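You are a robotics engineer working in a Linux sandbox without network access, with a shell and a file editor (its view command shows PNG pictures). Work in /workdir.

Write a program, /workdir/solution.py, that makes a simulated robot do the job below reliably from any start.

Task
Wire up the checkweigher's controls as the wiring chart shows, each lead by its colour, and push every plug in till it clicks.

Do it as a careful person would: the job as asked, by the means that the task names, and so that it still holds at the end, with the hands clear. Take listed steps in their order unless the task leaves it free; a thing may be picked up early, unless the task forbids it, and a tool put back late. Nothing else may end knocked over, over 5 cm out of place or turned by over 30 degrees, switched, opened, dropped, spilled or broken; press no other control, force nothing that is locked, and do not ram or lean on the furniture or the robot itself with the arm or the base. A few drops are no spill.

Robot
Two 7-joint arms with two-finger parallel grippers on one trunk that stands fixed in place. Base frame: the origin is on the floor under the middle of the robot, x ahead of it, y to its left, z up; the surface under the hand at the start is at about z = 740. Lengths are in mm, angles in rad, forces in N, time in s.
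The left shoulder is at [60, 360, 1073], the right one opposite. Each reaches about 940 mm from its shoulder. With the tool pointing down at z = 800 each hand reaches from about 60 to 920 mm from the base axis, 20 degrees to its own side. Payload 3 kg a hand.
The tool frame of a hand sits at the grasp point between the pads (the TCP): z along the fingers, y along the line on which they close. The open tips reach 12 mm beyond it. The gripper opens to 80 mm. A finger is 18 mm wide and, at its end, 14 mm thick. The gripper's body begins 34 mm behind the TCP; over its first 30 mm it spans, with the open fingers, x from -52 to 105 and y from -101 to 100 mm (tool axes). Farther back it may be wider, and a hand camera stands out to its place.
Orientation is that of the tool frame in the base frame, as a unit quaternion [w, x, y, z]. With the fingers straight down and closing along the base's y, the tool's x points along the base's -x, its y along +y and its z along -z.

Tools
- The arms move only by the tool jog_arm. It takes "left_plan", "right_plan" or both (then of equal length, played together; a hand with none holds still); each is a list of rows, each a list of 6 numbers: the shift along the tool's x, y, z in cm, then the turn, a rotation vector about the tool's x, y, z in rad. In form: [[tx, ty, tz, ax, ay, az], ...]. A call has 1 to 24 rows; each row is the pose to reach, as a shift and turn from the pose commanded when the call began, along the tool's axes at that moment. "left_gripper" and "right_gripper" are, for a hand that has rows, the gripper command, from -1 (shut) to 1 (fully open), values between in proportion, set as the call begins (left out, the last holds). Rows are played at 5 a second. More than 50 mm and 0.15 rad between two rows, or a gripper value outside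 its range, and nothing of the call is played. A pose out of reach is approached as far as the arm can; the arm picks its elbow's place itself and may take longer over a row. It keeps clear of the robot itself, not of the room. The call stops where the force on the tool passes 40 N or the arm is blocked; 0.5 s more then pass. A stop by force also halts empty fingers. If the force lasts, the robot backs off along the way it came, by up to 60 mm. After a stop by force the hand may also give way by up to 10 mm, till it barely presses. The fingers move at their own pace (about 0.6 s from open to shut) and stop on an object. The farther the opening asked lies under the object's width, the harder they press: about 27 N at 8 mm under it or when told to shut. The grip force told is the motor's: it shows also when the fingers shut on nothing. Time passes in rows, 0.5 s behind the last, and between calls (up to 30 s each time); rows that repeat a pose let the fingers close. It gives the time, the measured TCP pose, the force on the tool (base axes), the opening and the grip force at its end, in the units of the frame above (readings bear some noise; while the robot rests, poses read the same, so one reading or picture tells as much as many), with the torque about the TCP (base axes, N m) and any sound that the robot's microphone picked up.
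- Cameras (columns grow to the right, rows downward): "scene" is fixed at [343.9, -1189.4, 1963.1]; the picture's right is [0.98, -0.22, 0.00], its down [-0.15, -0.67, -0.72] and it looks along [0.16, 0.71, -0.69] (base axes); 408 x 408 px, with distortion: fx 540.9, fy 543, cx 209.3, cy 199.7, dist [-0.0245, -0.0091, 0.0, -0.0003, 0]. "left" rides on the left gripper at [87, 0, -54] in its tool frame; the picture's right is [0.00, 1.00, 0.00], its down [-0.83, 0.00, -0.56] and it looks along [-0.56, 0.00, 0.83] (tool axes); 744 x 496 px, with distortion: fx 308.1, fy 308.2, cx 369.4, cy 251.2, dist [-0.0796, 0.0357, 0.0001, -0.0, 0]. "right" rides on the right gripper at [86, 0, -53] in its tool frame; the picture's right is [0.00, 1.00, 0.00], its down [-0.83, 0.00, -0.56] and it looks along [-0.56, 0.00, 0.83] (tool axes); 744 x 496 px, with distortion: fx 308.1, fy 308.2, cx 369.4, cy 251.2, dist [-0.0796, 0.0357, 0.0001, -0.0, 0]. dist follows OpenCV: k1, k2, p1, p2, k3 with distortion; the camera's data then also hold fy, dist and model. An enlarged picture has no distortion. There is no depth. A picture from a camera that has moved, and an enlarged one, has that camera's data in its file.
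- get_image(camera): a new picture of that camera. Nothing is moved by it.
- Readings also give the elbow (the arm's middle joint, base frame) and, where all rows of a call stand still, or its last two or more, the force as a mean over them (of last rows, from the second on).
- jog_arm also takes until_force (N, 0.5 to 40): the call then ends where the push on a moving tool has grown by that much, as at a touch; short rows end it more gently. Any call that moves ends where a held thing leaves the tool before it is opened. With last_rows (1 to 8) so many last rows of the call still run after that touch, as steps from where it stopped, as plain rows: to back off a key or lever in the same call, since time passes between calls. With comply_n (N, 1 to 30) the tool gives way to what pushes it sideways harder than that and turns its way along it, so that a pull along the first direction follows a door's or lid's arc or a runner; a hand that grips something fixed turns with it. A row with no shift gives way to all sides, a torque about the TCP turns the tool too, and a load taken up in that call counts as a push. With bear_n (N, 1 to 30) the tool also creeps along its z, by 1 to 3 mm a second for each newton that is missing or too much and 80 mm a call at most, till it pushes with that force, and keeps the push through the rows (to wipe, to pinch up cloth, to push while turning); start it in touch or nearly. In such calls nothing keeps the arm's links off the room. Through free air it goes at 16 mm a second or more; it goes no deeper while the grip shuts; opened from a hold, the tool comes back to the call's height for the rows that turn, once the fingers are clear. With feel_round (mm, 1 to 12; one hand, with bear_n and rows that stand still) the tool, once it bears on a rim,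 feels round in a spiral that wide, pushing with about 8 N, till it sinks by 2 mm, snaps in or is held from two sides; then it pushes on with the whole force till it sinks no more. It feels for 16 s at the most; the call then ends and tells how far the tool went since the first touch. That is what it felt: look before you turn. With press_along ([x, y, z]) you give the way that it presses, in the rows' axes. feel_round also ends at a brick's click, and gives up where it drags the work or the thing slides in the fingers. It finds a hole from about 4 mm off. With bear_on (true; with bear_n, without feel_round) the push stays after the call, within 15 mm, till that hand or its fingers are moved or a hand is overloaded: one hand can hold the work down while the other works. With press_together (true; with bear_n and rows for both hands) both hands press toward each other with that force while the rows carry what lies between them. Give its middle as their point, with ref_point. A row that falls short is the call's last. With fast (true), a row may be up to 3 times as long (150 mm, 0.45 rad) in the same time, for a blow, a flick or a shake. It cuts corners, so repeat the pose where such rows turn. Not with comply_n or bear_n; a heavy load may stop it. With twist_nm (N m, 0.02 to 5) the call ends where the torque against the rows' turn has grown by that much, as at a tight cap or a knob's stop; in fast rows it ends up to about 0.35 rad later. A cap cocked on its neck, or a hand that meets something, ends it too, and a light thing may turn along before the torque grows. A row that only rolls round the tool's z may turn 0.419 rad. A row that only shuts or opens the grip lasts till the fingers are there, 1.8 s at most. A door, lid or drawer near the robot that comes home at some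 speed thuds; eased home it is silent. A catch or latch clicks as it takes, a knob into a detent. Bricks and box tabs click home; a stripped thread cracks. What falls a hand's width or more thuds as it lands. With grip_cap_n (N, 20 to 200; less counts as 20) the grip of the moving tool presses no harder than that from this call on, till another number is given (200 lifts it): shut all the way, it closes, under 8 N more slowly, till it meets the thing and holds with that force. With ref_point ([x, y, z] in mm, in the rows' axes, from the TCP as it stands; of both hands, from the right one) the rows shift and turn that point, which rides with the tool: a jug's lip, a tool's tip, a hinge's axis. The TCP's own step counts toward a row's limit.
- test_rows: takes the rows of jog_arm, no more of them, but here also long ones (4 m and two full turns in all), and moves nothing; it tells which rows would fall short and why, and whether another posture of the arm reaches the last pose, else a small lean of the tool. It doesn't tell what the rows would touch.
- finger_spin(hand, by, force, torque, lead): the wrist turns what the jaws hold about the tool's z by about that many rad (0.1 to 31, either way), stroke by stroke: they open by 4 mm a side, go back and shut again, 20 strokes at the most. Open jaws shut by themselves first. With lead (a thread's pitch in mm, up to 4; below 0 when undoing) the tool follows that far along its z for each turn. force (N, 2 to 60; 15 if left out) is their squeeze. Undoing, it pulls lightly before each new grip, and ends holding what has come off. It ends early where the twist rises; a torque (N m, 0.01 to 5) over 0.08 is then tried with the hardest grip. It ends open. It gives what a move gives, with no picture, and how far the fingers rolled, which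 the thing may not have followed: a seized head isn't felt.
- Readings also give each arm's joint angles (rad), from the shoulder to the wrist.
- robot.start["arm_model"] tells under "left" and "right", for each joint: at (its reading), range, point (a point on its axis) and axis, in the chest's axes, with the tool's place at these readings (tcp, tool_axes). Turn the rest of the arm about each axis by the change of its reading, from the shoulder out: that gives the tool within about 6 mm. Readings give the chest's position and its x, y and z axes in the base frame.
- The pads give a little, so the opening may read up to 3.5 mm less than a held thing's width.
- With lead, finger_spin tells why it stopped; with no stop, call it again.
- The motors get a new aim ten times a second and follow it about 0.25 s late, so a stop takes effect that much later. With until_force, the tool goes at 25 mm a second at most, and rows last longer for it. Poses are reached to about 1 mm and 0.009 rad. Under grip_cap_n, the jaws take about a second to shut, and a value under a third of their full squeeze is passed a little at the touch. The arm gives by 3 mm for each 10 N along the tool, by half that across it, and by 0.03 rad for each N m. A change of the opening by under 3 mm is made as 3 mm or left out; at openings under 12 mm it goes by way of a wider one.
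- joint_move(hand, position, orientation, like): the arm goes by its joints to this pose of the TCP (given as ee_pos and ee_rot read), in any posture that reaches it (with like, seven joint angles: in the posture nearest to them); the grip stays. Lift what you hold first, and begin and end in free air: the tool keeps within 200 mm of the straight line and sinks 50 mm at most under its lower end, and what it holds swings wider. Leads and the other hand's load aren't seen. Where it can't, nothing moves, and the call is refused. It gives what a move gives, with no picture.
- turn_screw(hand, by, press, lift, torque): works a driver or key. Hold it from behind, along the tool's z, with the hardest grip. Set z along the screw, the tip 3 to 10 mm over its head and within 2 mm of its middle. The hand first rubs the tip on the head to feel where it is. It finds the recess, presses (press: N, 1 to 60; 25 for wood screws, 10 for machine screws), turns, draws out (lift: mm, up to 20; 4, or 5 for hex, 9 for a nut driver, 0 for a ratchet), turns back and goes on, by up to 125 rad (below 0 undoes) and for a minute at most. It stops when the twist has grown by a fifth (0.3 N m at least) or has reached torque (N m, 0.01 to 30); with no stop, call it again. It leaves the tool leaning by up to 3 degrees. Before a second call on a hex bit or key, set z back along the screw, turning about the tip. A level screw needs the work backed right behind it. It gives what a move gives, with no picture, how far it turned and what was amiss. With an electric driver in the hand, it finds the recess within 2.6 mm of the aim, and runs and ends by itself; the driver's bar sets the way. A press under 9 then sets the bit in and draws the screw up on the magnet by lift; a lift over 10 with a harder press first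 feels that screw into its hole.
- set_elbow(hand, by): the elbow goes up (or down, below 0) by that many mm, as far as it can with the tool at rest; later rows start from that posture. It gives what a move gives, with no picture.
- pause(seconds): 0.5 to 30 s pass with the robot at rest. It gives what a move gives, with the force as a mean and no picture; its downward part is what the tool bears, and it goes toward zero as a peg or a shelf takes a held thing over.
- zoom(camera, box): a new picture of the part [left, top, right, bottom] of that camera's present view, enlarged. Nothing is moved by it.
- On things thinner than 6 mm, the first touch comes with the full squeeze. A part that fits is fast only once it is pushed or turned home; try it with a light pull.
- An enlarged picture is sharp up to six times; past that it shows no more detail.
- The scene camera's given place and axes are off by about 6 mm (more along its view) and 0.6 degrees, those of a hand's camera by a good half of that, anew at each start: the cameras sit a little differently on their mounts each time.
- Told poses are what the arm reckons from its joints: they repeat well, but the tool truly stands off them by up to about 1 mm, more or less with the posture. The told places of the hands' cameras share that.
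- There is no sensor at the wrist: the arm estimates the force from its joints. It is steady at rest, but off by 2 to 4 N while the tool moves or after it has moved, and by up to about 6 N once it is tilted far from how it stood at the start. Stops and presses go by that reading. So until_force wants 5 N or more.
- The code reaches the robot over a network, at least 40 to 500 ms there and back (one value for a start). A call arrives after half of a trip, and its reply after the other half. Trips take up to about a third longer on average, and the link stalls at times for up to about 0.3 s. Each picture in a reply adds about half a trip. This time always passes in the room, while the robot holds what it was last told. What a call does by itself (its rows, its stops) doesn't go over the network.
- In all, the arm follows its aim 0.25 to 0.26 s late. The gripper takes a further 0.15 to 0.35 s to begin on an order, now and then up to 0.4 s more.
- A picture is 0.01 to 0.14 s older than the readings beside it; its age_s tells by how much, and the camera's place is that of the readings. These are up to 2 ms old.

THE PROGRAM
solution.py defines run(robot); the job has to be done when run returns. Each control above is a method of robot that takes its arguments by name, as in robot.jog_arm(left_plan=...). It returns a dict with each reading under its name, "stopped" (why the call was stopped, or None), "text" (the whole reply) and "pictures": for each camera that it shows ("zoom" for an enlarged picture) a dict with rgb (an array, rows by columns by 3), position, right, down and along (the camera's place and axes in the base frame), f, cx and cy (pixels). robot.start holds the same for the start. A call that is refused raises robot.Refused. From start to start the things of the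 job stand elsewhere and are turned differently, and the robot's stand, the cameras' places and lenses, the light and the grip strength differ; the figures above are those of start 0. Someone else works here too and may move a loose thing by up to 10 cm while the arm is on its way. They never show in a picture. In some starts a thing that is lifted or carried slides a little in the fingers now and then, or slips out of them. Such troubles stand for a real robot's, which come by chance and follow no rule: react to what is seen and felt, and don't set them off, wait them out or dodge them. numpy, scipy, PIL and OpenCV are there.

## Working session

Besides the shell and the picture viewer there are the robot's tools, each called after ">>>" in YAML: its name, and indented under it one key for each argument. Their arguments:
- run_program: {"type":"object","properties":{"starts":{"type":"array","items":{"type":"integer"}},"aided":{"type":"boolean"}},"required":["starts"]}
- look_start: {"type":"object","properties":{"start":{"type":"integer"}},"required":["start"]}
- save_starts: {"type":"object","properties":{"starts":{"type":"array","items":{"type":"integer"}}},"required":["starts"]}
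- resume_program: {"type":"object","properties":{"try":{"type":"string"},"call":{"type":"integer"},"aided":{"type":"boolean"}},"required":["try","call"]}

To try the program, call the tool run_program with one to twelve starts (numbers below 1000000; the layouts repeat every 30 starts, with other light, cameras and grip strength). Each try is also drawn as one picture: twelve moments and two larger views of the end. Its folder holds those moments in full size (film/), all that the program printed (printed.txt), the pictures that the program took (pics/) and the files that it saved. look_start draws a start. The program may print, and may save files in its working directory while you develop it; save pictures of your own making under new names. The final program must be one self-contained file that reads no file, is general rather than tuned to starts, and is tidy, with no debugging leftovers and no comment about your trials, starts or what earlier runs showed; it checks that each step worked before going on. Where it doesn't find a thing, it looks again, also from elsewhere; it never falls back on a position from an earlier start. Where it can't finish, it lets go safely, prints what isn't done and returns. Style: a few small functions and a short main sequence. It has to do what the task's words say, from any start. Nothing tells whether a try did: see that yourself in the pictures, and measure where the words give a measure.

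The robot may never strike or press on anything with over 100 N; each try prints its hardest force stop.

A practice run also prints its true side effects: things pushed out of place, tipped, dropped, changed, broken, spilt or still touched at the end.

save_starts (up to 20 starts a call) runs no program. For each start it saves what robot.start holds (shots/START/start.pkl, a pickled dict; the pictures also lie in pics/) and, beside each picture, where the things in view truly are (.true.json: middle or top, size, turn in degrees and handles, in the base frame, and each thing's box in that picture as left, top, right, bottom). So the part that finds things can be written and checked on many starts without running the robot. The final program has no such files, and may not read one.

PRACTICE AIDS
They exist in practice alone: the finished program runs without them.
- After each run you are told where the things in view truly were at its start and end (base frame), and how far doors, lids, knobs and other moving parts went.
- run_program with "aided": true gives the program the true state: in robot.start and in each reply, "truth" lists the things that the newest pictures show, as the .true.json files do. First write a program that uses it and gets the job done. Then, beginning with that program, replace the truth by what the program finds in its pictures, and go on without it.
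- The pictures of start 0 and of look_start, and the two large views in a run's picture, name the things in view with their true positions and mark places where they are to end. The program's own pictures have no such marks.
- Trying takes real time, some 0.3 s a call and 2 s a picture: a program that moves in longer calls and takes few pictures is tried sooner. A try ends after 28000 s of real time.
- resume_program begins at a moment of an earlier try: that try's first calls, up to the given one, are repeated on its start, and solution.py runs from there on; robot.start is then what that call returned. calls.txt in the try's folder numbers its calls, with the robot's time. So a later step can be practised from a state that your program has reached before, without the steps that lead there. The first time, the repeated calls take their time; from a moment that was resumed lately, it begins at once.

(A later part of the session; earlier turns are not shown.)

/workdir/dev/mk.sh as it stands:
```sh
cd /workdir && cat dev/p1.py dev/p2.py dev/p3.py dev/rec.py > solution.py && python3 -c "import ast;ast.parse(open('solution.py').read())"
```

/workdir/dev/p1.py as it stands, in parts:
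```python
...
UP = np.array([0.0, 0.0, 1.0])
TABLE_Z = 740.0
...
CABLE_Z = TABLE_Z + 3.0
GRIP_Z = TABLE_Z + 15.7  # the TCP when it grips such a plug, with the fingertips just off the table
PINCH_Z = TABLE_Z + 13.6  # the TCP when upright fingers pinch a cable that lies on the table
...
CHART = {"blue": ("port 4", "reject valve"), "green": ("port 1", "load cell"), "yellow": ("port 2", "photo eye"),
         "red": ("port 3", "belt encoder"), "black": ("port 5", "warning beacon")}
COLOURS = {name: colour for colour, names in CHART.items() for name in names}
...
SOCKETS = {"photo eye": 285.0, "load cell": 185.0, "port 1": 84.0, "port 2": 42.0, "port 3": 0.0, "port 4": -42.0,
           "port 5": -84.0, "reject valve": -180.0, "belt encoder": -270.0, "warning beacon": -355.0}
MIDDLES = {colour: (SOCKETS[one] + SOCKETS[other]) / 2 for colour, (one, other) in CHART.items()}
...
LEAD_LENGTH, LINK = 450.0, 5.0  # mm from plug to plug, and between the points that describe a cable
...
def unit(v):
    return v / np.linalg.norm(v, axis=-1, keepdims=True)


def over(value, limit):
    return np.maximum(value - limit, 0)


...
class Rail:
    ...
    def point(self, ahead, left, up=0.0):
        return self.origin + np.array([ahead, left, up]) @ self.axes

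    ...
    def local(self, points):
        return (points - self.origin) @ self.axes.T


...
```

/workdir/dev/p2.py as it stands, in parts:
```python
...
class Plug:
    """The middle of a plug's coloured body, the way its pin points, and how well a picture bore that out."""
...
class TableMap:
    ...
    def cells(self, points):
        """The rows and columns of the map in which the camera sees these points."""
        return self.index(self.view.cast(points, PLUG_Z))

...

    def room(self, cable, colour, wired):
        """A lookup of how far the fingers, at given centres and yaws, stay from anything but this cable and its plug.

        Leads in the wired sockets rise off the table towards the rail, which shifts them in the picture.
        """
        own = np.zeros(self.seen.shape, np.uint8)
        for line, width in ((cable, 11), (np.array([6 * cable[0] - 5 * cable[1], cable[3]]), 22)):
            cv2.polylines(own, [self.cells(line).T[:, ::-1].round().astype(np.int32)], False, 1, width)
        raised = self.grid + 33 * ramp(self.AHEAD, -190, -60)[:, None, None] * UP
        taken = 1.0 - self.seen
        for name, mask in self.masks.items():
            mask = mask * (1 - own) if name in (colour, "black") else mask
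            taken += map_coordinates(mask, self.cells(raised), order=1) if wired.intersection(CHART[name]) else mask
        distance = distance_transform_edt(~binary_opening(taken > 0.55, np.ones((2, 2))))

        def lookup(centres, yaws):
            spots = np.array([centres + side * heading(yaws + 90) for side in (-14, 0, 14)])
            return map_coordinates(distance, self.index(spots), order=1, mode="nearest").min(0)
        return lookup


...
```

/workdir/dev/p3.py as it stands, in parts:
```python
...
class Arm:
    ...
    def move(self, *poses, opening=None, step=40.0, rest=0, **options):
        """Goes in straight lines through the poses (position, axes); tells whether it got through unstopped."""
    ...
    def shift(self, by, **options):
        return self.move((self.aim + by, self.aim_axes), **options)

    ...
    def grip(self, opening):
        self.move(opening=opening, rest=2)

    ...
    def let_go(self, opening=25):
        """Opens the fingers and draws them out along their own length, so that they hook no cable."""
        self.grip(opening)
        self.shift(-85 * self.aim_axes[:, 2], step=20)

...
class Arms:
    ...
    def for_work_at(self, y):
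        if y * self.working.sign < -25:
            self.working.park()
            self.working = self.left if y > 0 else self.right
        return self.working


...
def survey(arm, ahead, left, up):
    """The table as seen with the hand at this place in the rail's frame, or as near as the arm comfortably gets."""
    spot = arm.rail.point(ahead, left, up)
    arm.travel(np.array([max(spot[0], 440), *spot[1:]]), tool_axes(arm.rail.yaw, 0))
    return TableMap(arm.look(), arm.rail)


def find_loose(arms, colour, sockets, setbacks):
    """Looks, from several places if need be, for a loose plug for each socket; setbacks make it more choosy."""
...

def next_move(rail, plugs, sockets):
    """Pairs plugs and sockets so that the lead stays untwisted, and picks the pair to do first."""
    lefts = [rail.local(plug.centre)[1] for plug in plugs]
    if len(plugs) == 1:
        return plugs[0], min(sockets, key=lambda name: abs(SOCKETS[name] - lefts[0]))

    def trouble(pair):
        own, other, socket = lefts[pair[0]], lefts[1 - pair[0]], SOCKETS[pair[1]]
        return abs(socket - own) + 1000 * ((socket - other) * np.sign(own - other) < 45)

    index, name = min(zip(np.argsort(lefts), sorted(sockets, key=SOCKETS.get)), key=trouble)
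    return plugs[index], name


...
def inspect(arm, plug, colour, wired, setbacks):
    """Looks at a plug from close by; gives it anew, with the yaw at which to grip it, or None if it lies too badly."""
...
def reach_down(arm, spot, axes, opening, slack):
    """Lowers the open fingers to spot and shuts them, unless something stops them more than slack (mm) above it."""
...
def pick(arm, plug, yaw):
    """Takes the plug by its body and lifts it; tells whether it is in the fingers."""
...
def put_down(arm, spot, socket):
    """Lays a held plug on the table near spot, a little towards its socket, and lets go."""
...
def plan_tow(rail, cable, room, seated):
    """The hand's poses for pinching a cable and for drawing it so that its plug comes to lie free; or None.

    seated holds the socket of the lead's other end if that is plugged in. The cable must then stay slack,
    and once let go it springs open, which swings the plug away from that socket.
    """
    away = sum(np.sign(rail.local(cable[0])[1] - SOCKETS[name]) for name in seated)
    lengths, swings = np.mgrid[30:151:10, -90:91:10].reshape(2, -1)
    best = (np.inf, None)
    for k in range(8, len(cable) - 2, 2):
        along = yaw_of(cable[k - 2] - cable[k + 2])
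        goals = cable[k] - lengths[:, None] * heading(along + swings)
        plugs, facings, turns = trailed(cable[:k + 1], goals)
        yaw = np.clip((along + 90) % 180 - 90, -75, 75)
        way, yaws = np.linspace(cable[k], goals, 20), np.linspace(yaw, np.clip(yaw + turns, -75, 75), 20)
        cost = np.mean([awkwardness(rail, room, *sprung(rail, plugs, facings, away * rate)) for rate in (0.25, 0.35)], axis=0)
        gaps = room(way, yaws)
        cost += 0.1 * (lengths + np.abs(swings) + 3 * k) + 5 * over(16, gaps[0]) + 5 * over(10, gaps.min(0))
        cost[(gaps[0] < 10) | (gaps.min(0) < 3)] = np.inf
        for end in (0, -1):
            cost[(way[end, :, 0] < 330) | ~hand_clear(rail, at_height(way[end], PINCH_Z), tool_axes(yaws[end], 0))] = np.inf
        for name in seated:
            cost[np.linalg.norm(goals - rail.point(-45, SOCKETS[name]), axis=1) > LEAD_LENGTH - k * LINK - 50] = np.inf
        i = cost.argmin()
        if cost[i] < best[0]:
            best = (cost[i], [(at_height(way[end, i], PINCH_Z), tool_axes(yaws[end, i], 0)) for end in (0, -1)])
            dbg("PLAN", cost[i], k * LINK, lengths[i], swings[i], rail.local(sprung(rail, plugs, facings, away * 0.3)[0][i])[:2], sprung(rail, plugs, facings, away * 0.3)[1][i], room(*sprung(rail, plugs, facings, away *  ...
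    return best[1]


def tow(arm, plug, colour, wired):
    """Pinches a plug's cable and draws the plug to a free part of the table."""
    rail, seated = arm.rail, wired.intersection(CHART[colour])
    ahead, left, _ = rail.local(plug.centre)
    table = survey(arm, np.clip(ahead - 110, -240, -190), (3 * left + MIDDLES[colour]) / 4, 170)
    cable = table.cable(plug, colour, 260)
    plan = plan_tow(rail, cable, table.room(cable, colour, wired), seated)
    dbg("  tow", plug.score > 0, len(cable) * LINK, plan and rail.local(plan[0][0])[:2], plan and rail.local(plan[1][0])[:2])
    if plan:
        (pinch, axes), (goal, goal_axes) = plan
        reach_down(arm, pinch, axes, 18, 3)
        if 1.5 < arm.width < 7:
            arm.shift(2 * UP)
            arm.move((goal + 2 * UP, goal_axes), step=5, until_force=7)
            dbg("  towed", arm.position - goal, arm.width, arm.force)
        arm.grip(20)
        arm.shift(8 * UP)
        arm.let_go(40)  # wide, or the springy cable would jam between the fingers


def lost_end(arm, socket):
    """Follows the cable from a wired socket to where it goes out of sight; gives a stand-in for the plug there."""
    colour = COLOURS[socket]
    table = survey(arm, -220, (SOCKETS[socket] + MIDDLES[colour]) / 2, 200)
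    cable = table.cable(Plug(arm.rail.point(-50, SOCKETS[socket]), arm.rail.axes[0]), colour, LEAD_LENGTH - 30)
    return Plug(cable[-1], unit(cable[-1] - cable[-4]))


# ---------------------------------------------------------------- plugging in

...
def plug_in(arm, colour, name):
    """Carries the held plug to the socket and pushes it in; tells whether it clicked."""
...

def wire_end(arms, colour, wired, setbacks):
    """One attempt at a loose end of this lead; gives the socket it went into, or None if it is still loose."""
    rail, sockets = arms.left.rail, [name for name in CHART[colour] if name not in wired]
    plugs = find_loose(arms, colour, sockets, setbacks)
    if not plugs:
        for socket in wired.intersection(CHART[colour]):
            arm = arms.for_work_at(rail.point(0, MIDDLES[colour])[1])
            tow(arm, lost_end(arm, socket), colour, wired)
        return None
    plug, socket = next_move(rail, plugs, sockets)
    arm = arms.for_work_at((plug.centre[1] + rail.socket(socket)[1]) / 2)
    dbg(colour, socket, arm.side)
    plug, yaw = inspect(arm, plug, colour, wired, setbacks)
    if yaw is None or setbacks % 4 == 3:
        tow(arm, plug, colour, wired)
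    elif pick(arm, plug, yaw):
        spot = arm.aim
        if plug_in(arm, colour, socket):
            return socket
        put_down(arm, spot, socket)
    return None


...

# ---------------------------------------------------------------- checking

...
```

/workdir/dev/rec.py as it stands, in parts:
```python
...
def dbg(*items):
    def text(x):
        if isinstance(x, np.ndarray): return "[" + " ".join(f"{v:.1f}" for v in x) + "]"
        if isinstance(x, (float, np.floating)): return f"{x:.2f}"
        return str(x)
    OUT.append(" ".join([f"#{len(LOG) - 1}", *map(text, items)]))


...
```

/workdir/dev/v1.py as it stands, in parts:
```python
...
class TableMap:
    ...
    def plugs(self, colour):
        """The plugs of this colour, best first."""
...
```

View /workdir/v/a.png

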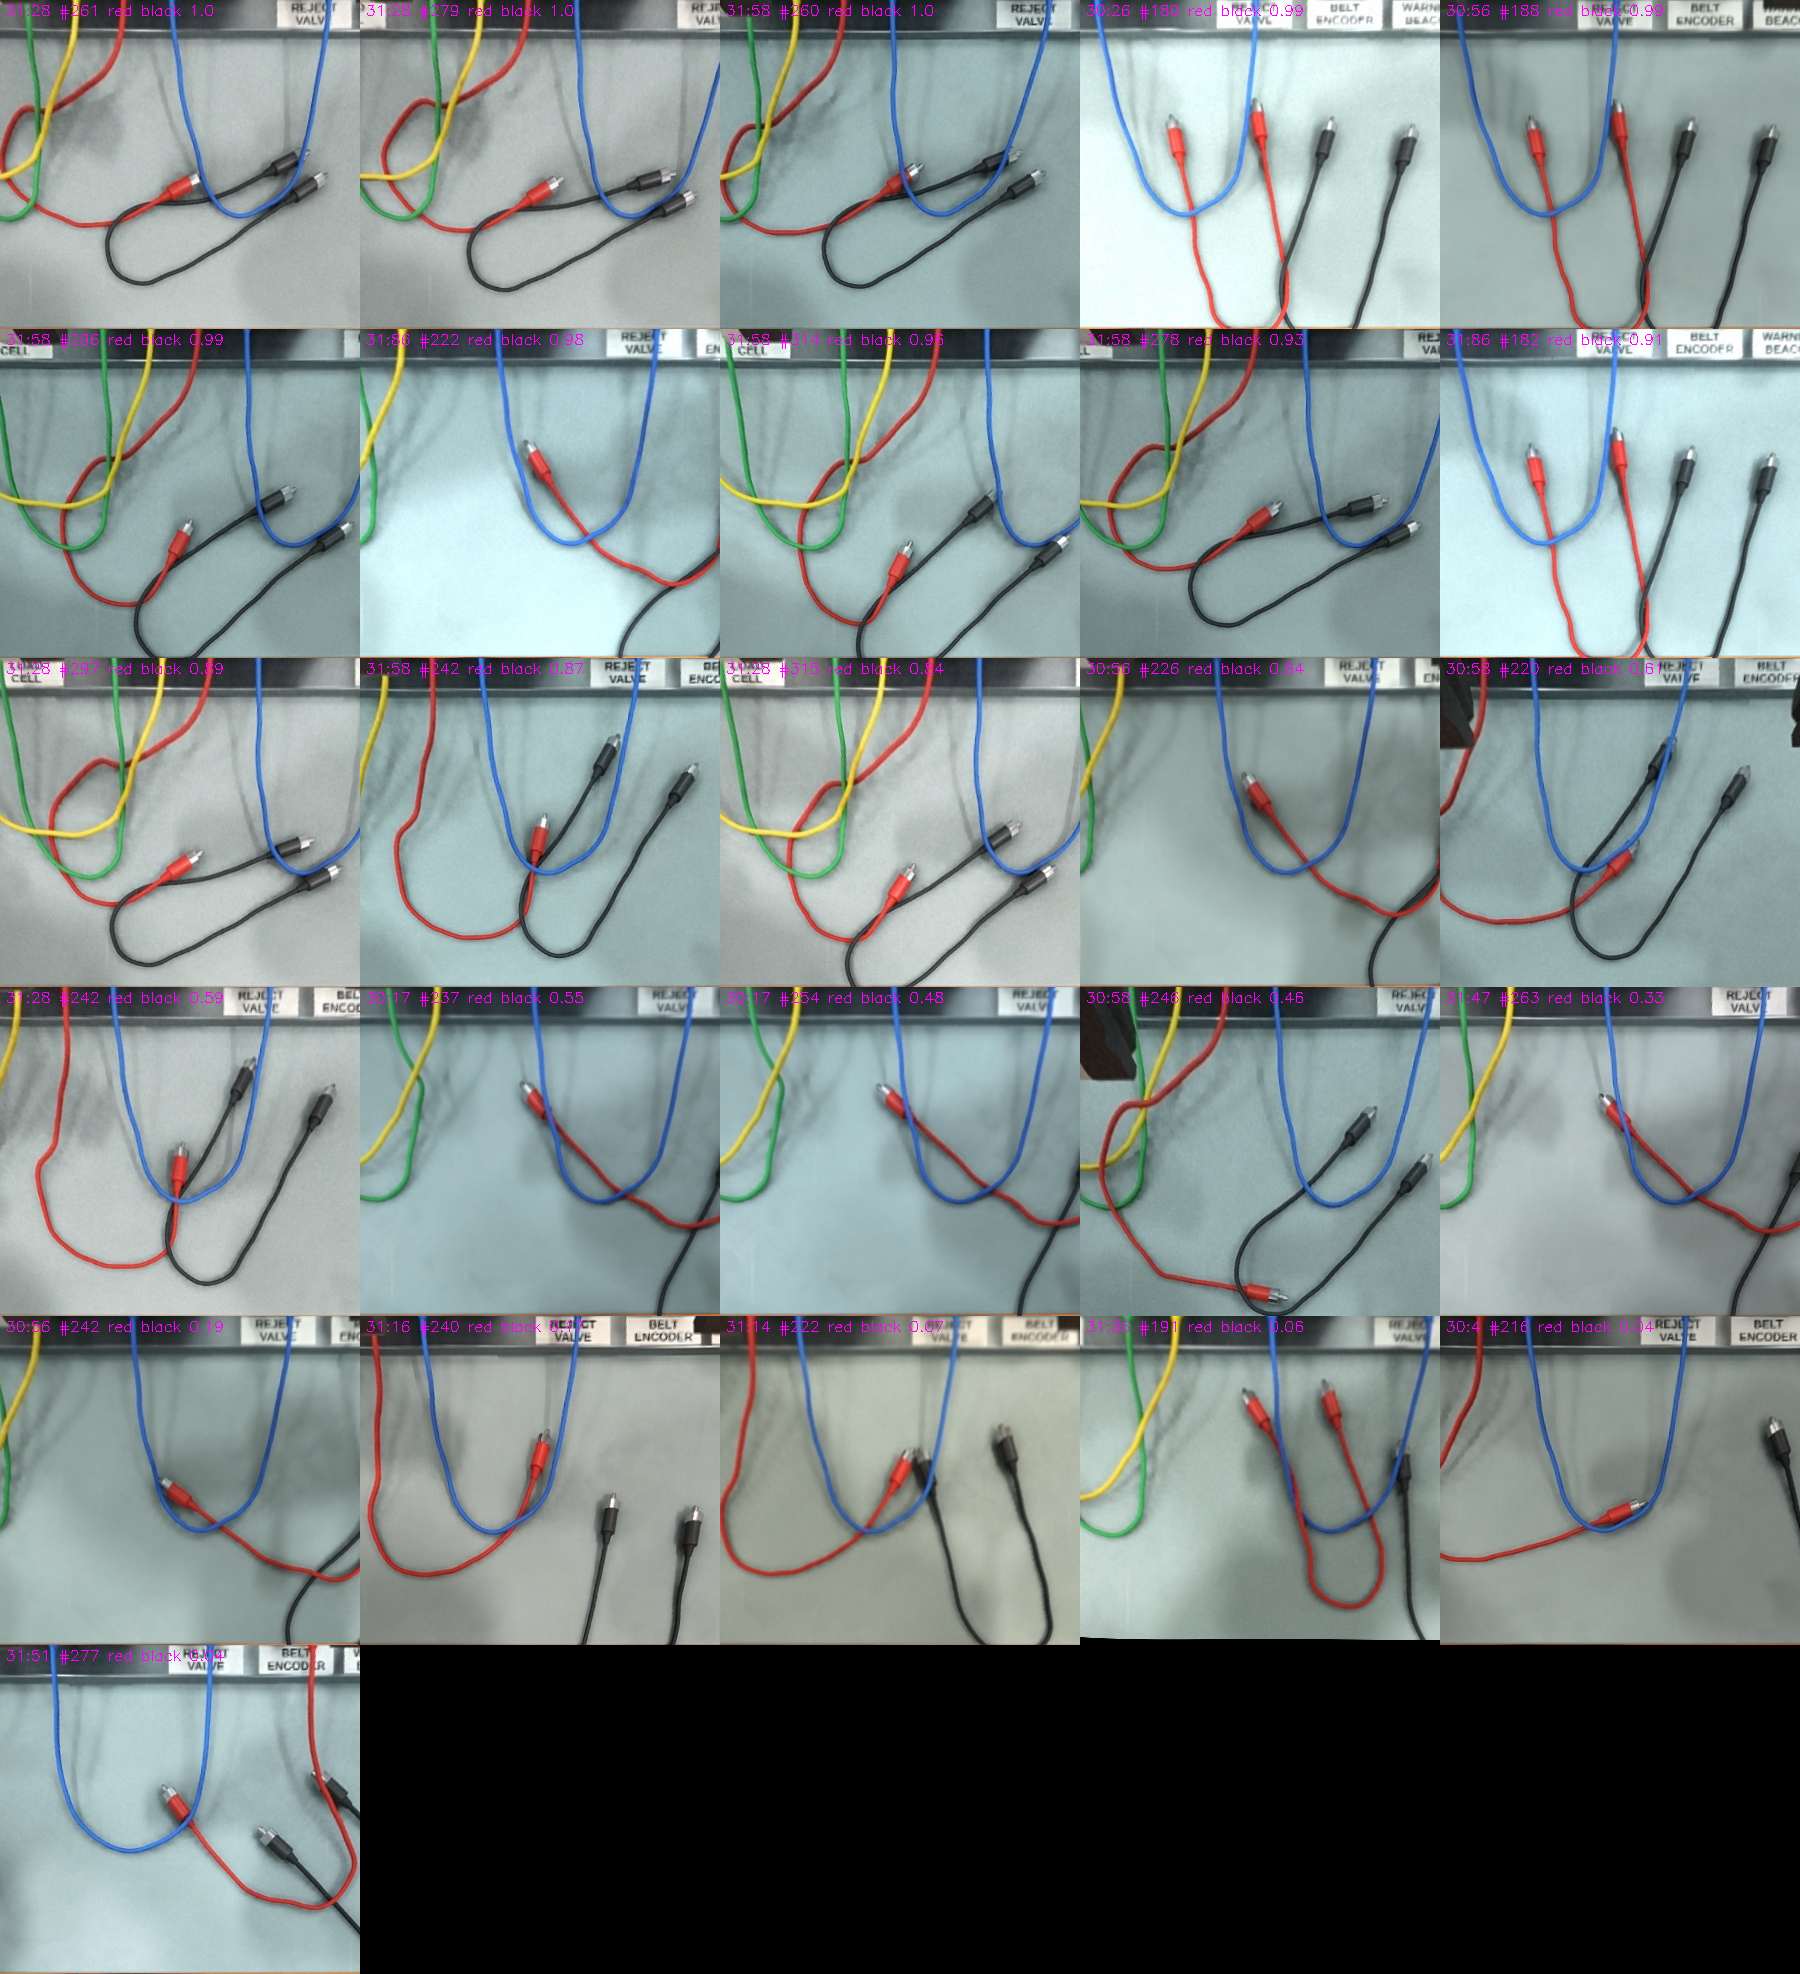

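```bash
cd /workdir; python3 - <<'E'
import re
def sub(f,a,b):
    s=open(f).read(); assert s.count(a)==1,(f,a,s.count(a)); open(f,'w').write(s.replace(a,b))
sub('dev/p1.py','GRIP_Z = TABLE_Z + 15.7','GRIP_Z = TABLE_Z + 16.2')
sub('dev/p2.py','''    def room(self, cable, colour, wired):''','''    def lies_on(self, other, cable, colour):
        """Whether the lead of the other colour shows on top of this cable anywhere."""
        spots = np.linspace(cable[:-1], cable[1:], 5, endpoint=False, axis=1).reshape(-1, 3)
        lead = map_coordinates(self.masks[other] - self.masks[colour], self.cells(spots), order=1)
        return np.convolve(lead, np.ones(3) / 3).max() > 0.4

    def room(self, cable, colour, wired):''')
f='dev/p3.py'
sub(f,'''def next_move(rail, plugs, sockets):
    """Pairs plugs and sockets so that the lead stays untwisted, and picks the pair to do first."""
    lefts = [rail.local(plug.centre)[1] for plug in plugs]
    if len(plugs) == 1:
        return plugs[0], min(sockets, key=lambda name: abs(SOCKETS[name] - lefts[0]))

    def trouble(pair):
        own, other, socket = lefts[pair[0]], lefts[1 - pair[0]], SOCKETS[pair[1]]
        return abs(socket - own) + 1000 * ((socket - other) * np.sign(own - other) < 45)

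    index, name = min(zip(np.argsort(lefts), sorted(sockets, key=SOCKETS.get)), key=trouble)
    return plugs[index], name
''','''def next_moves(rail, plugs, sockets):
    """Pairs plugs and sockets; gives the pairs that can go first without twisting the lead, the closest pair first."""
    lefts = [rail.local(plug.centre)[1] for plug in plugs]
    if len(plugs) < 2:
        return [(plug, min(sockets, key=lambda name: abs(SOCKETS[name] - lefts[0]))) for plug in plugs]
    pairs = sorted(zip(np.argsort(lefts), sorted(sockets, key=SOCKETS.get)), key=lambda p: abs(SOCKETS[p[1]] - lefts[p[0]]))
    clear = [(k, name) for k, name in pairs if (SOCKETS[name] - lefts[1 - k]) * np.sign(lefts[k] - lefts[1 - k]) > 45]
    return [(plugs[k], name) for k, name in clear or pairs]
''')
sub(f,"away = sum(np.sign(rail.local(cable[0])[1] - SOCKETS[name]) for name in seated)","away = sum(np.sign(MIDDLES[COLOURS[name]] - SOCKETS[name]) for name in seated)")
sub(f,'''        cost += 0.1 * (lengths + np.abs(swings) + 3 * k) + 5 * over(16, gaps[0]) + 5 * over(10, gaps.min(0))
''','''        cost += 0.1 * (lengths + np.abs(swings) + 3 * k)
        cost += 5 * over(16, gaps[0]) + 5 * over(10, gaps.min(0)) + 3 * over(24, gaps[-1])
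''')
s=open(f).read()
a=s.index('def tow(arm'); b=s.index('def lost_end')
s=s[:a]+'''def tow(arm, pinch, goal):
    """Pinches a cable with the hand at the first pose, draws it to the second and lets go of it."""
    reach_down(arm, *pinch, 18, 3)
    if 1.5 < arm.width < 9:
        arm.shift(2 * UP)
        arm.move((goal[0] + 2 * UP, goal[1]), step=5, until_force=7)
        dbg("  towed", arm.position - goal[0], arm.width, arm.force)
    arm.grip(20)
    arm.shift(8 * UP)
    arm.let_go(40)  # wide, or the springy cable would jam between the fingers


def free_plug(arms, plug, colour, wired):
    """Draws a plug to a free part of the table by its cable. A loose lead on top would come along, so it is wired first."""
    ahead, left, _ = arms.left.rail.local(plug.centre)
    arm = arms.for_work_at(arms.left.rail.point(0, (left + MIDDLES[colour]) / 2)[1])
    table = survey(arm, np.clip(ahead - 110, -240, -190), (3 * left + MIDDLES[colour]) / 4, 170)
    cable = table.cable(plug, colour, 260)
    for other in list(CHART)[list(CHART).index(colour) + 1:]:
        if wired.isdisjoint(CHART[other]) and table.lies_on(other, cable, colour):
            dbg("   ! on top:", other)
            wire_lead(arms, other, wired)
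            return
    plan = plan_tow(arm.rail, cable, table.room(cable, colour, wired), wired.intersection(CHART[colour]))
    dbg("  tow", plug.score > 0, len(cable) * LINK, plan and arm.rail.local(plan[0][0])[:2], plan and arm.rail.local(plan[1][0])[:2])
    if plan:
        tow(arm, *plan)


'''+s[b:]
a=s.index('def lost_end'); b=s.index('# ---------------------------------------------------------------- plugging in')
s=s[:a]+'''def lost_end(arms, socket):
    """Follows the cable from a wired socket to where it goes out of sight; gives a stand-in for the plug there."""
    colour = COLOURS[socket]
    arm = arms.for_work_at(arms.left.rail.point(0, MIDDLES[colour])[1])
    table = survey(arm, -220, (SOCKETS[socket] + MIDDLES[colour]) / 2, 200)
    cable = table.cable(Plug(arm.rail.point(-50, SOCKETS[socket]), arm.rail.axes[0]), colour, LEAD_LENGTH - 30)
    return Plug(cable[-1], unit(cable[-1] - cable[-4]))


'''+s[b:]
a=s.index('def wire_end'); b=s.index('# ---------------------------------------------------------------- checking')
s=s[:a]+'''def connect(arm, plug, yaw, socket):
    """Picks a plug up and clicks it into its socket, or else lays it down again; tells whether it is in."""
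    if not pick(arm, plug, yaw):
        return False
    spot = arm.aim
    if plug_in(arm, COLOURS[socket], socket):
        return True
    put_down(arm, spot, socket)
    return False


def wire_end(arms, colour, wired, setbacks):
    """One attempt at a loose end of this lead: plugs it in, or else frees it; gives the socket it went into, or None."""
    rail, sockets, hemmed = arms.left.rail, [name for name in CHART[colour] if name not in wired], []
    for plug, socket in next_moves(rail, find_loose(arms, colour, sockets, setbacks), sockets):
        arm = arms.for_work_at((plug.centre[1] + rail.socket(socket)[1]) / 2)
        dbg(colour, socket, arm.side)
        plug, yaw = inspect(arm, plug, colour, wired, setbacks)
        if yaw is not None and setbacks % 4 < 3:  # a plug that keeps failing is moved, however well it seems to lie
            return socket if connect(arm, plug, yaw, socket) else None
        hemmed.append(plug)
    for plug in hemmed[:1] or [lost_end(arms, name) for name in CHART[colour] if name in wired]:
        free_plug(arms, plug, colour, wired)
    return None


def wire_lead(arms, colour, wired):
    """Plugs in whichever ends of this lead are still loose, and adds their sockets to wired."""
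    setbacks = 0
    while setbacks < 8 and not wired.issuperset(CHART[colour]):
        socket = wire_end(arms, colour, wired, setbacks)
        setbacks = 0 if socket else setbacks + 1
        if socket:
            wired.add(socket)


'''+s[b:]
open(f,'w').write(s)
E
sh dev/mk.sh; python3 dev/t17.py 31:86@222,140 31:59 31:16 31:14 31:36 31:47@97,263,332
```

```text
31:86 140 yellow 1 [16.9, 70.0, 80, -20, [-175.0, 213.3], -49.8, 29.0, 17.4, 17.4]
31:86 222 red 1 [25.8, 40.0, 40, 70, [-146.6, -96.7], 74.2, 26.3, 15.8, 15.8]
31:59 97 green 1 [12.8, 50.0, 60, 30, [-141.5, 153.6], 41.2, 28.8, 16.1, 16.1]
31:59 158 yellow 1 [17.3, 80.0, 80, -20, [-172.5, 210.1], -49.0, 26.0, 23.0, 23.0]
31:59 200 red 0 [41.8, 120.0, 110, -10, [-252.3, -176.1], -11.4, 18.7, 18.8, 18.8]
31:16 97 green 1 [14.5, 60.0, 60, 40, [-141.5, 152.9], 42.4, 30.4, 17.9, 17.9]
31:16 158 yellow 1 [16.4, 70.0, 80, -10, [-186.5, 206.3], -52.1, 25.0, 20.3, 20.3]
31:16 198 red 0 [12.8, 80.0, 80, 0, [-222.7, -47.5], -1.6, 26.7, 25.8, 25.8]
31:16 240 red 1 [38.6, 130.0, 150, -20, [-237.9, -56.6], -69.6, 29.0, 21.9, 21.9]
31:14 140 yellow 1 [16.6, 70.0, 80, -20, [-172.6, 210.9], -48.7, 27.3, 17.6, 17.6]
31:14 182 red 0 [13.8, 80.0, 90, 0, [-238.6, -65.7], -7.6, 29.6, 20.2, 20.2]
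31:14 222 red 1 [29.2, 100.0, 110, -20, [-229.1, -58.4], -67.2, 25.8, 22.7, 22.7]
31:14 264 black 0 [10.0, 50.0, 60, 10, [-212.5, -178.9], 21.7, 28.0, 16.3, 16.3]
31:14 304 black 1 [17.3, 90.0, 60, 30, [-183.1, -233.0], -50.6, 33.7, 18.1, 18.1]
31:36 145 yellow 1 [12.0, 40.0, 50, -30, [-153.2, 222.0], -45.4, 31.8, 17.1, 17.1]
31:36 191 red 0 [101.5, 150.0, 150, -80, [-184.7, -38.3], -18.0, 9.0, 15.0, 15.0]
31:36 215 red 0 [7.4, 40.0, 50, 0, [-220.2, -27.3], -43.5, 29.4, 20.4, 20.4]
31:36 284 black 0 [10.6, 60.0, 70, 0, [-220.2, -178.9], 4.7, 27.3, 19.9, 19.9]
31:47 97 green 1 [17.2, 70.0, 80, 10, [-178.8, -22.7], -52.5, 27.9, 22.0, 22.0]
31:47 263 red 1 [39.5, 150.0, 120, 80, [-166.3, -102.9], 71.4, 27.8, 24.2, 16.7]
31:47 332 black 1 [8.4, 40.0, 50, 0, [-152.9, -243.7], 42.8, 27.5, 18.1, 18.1]
```

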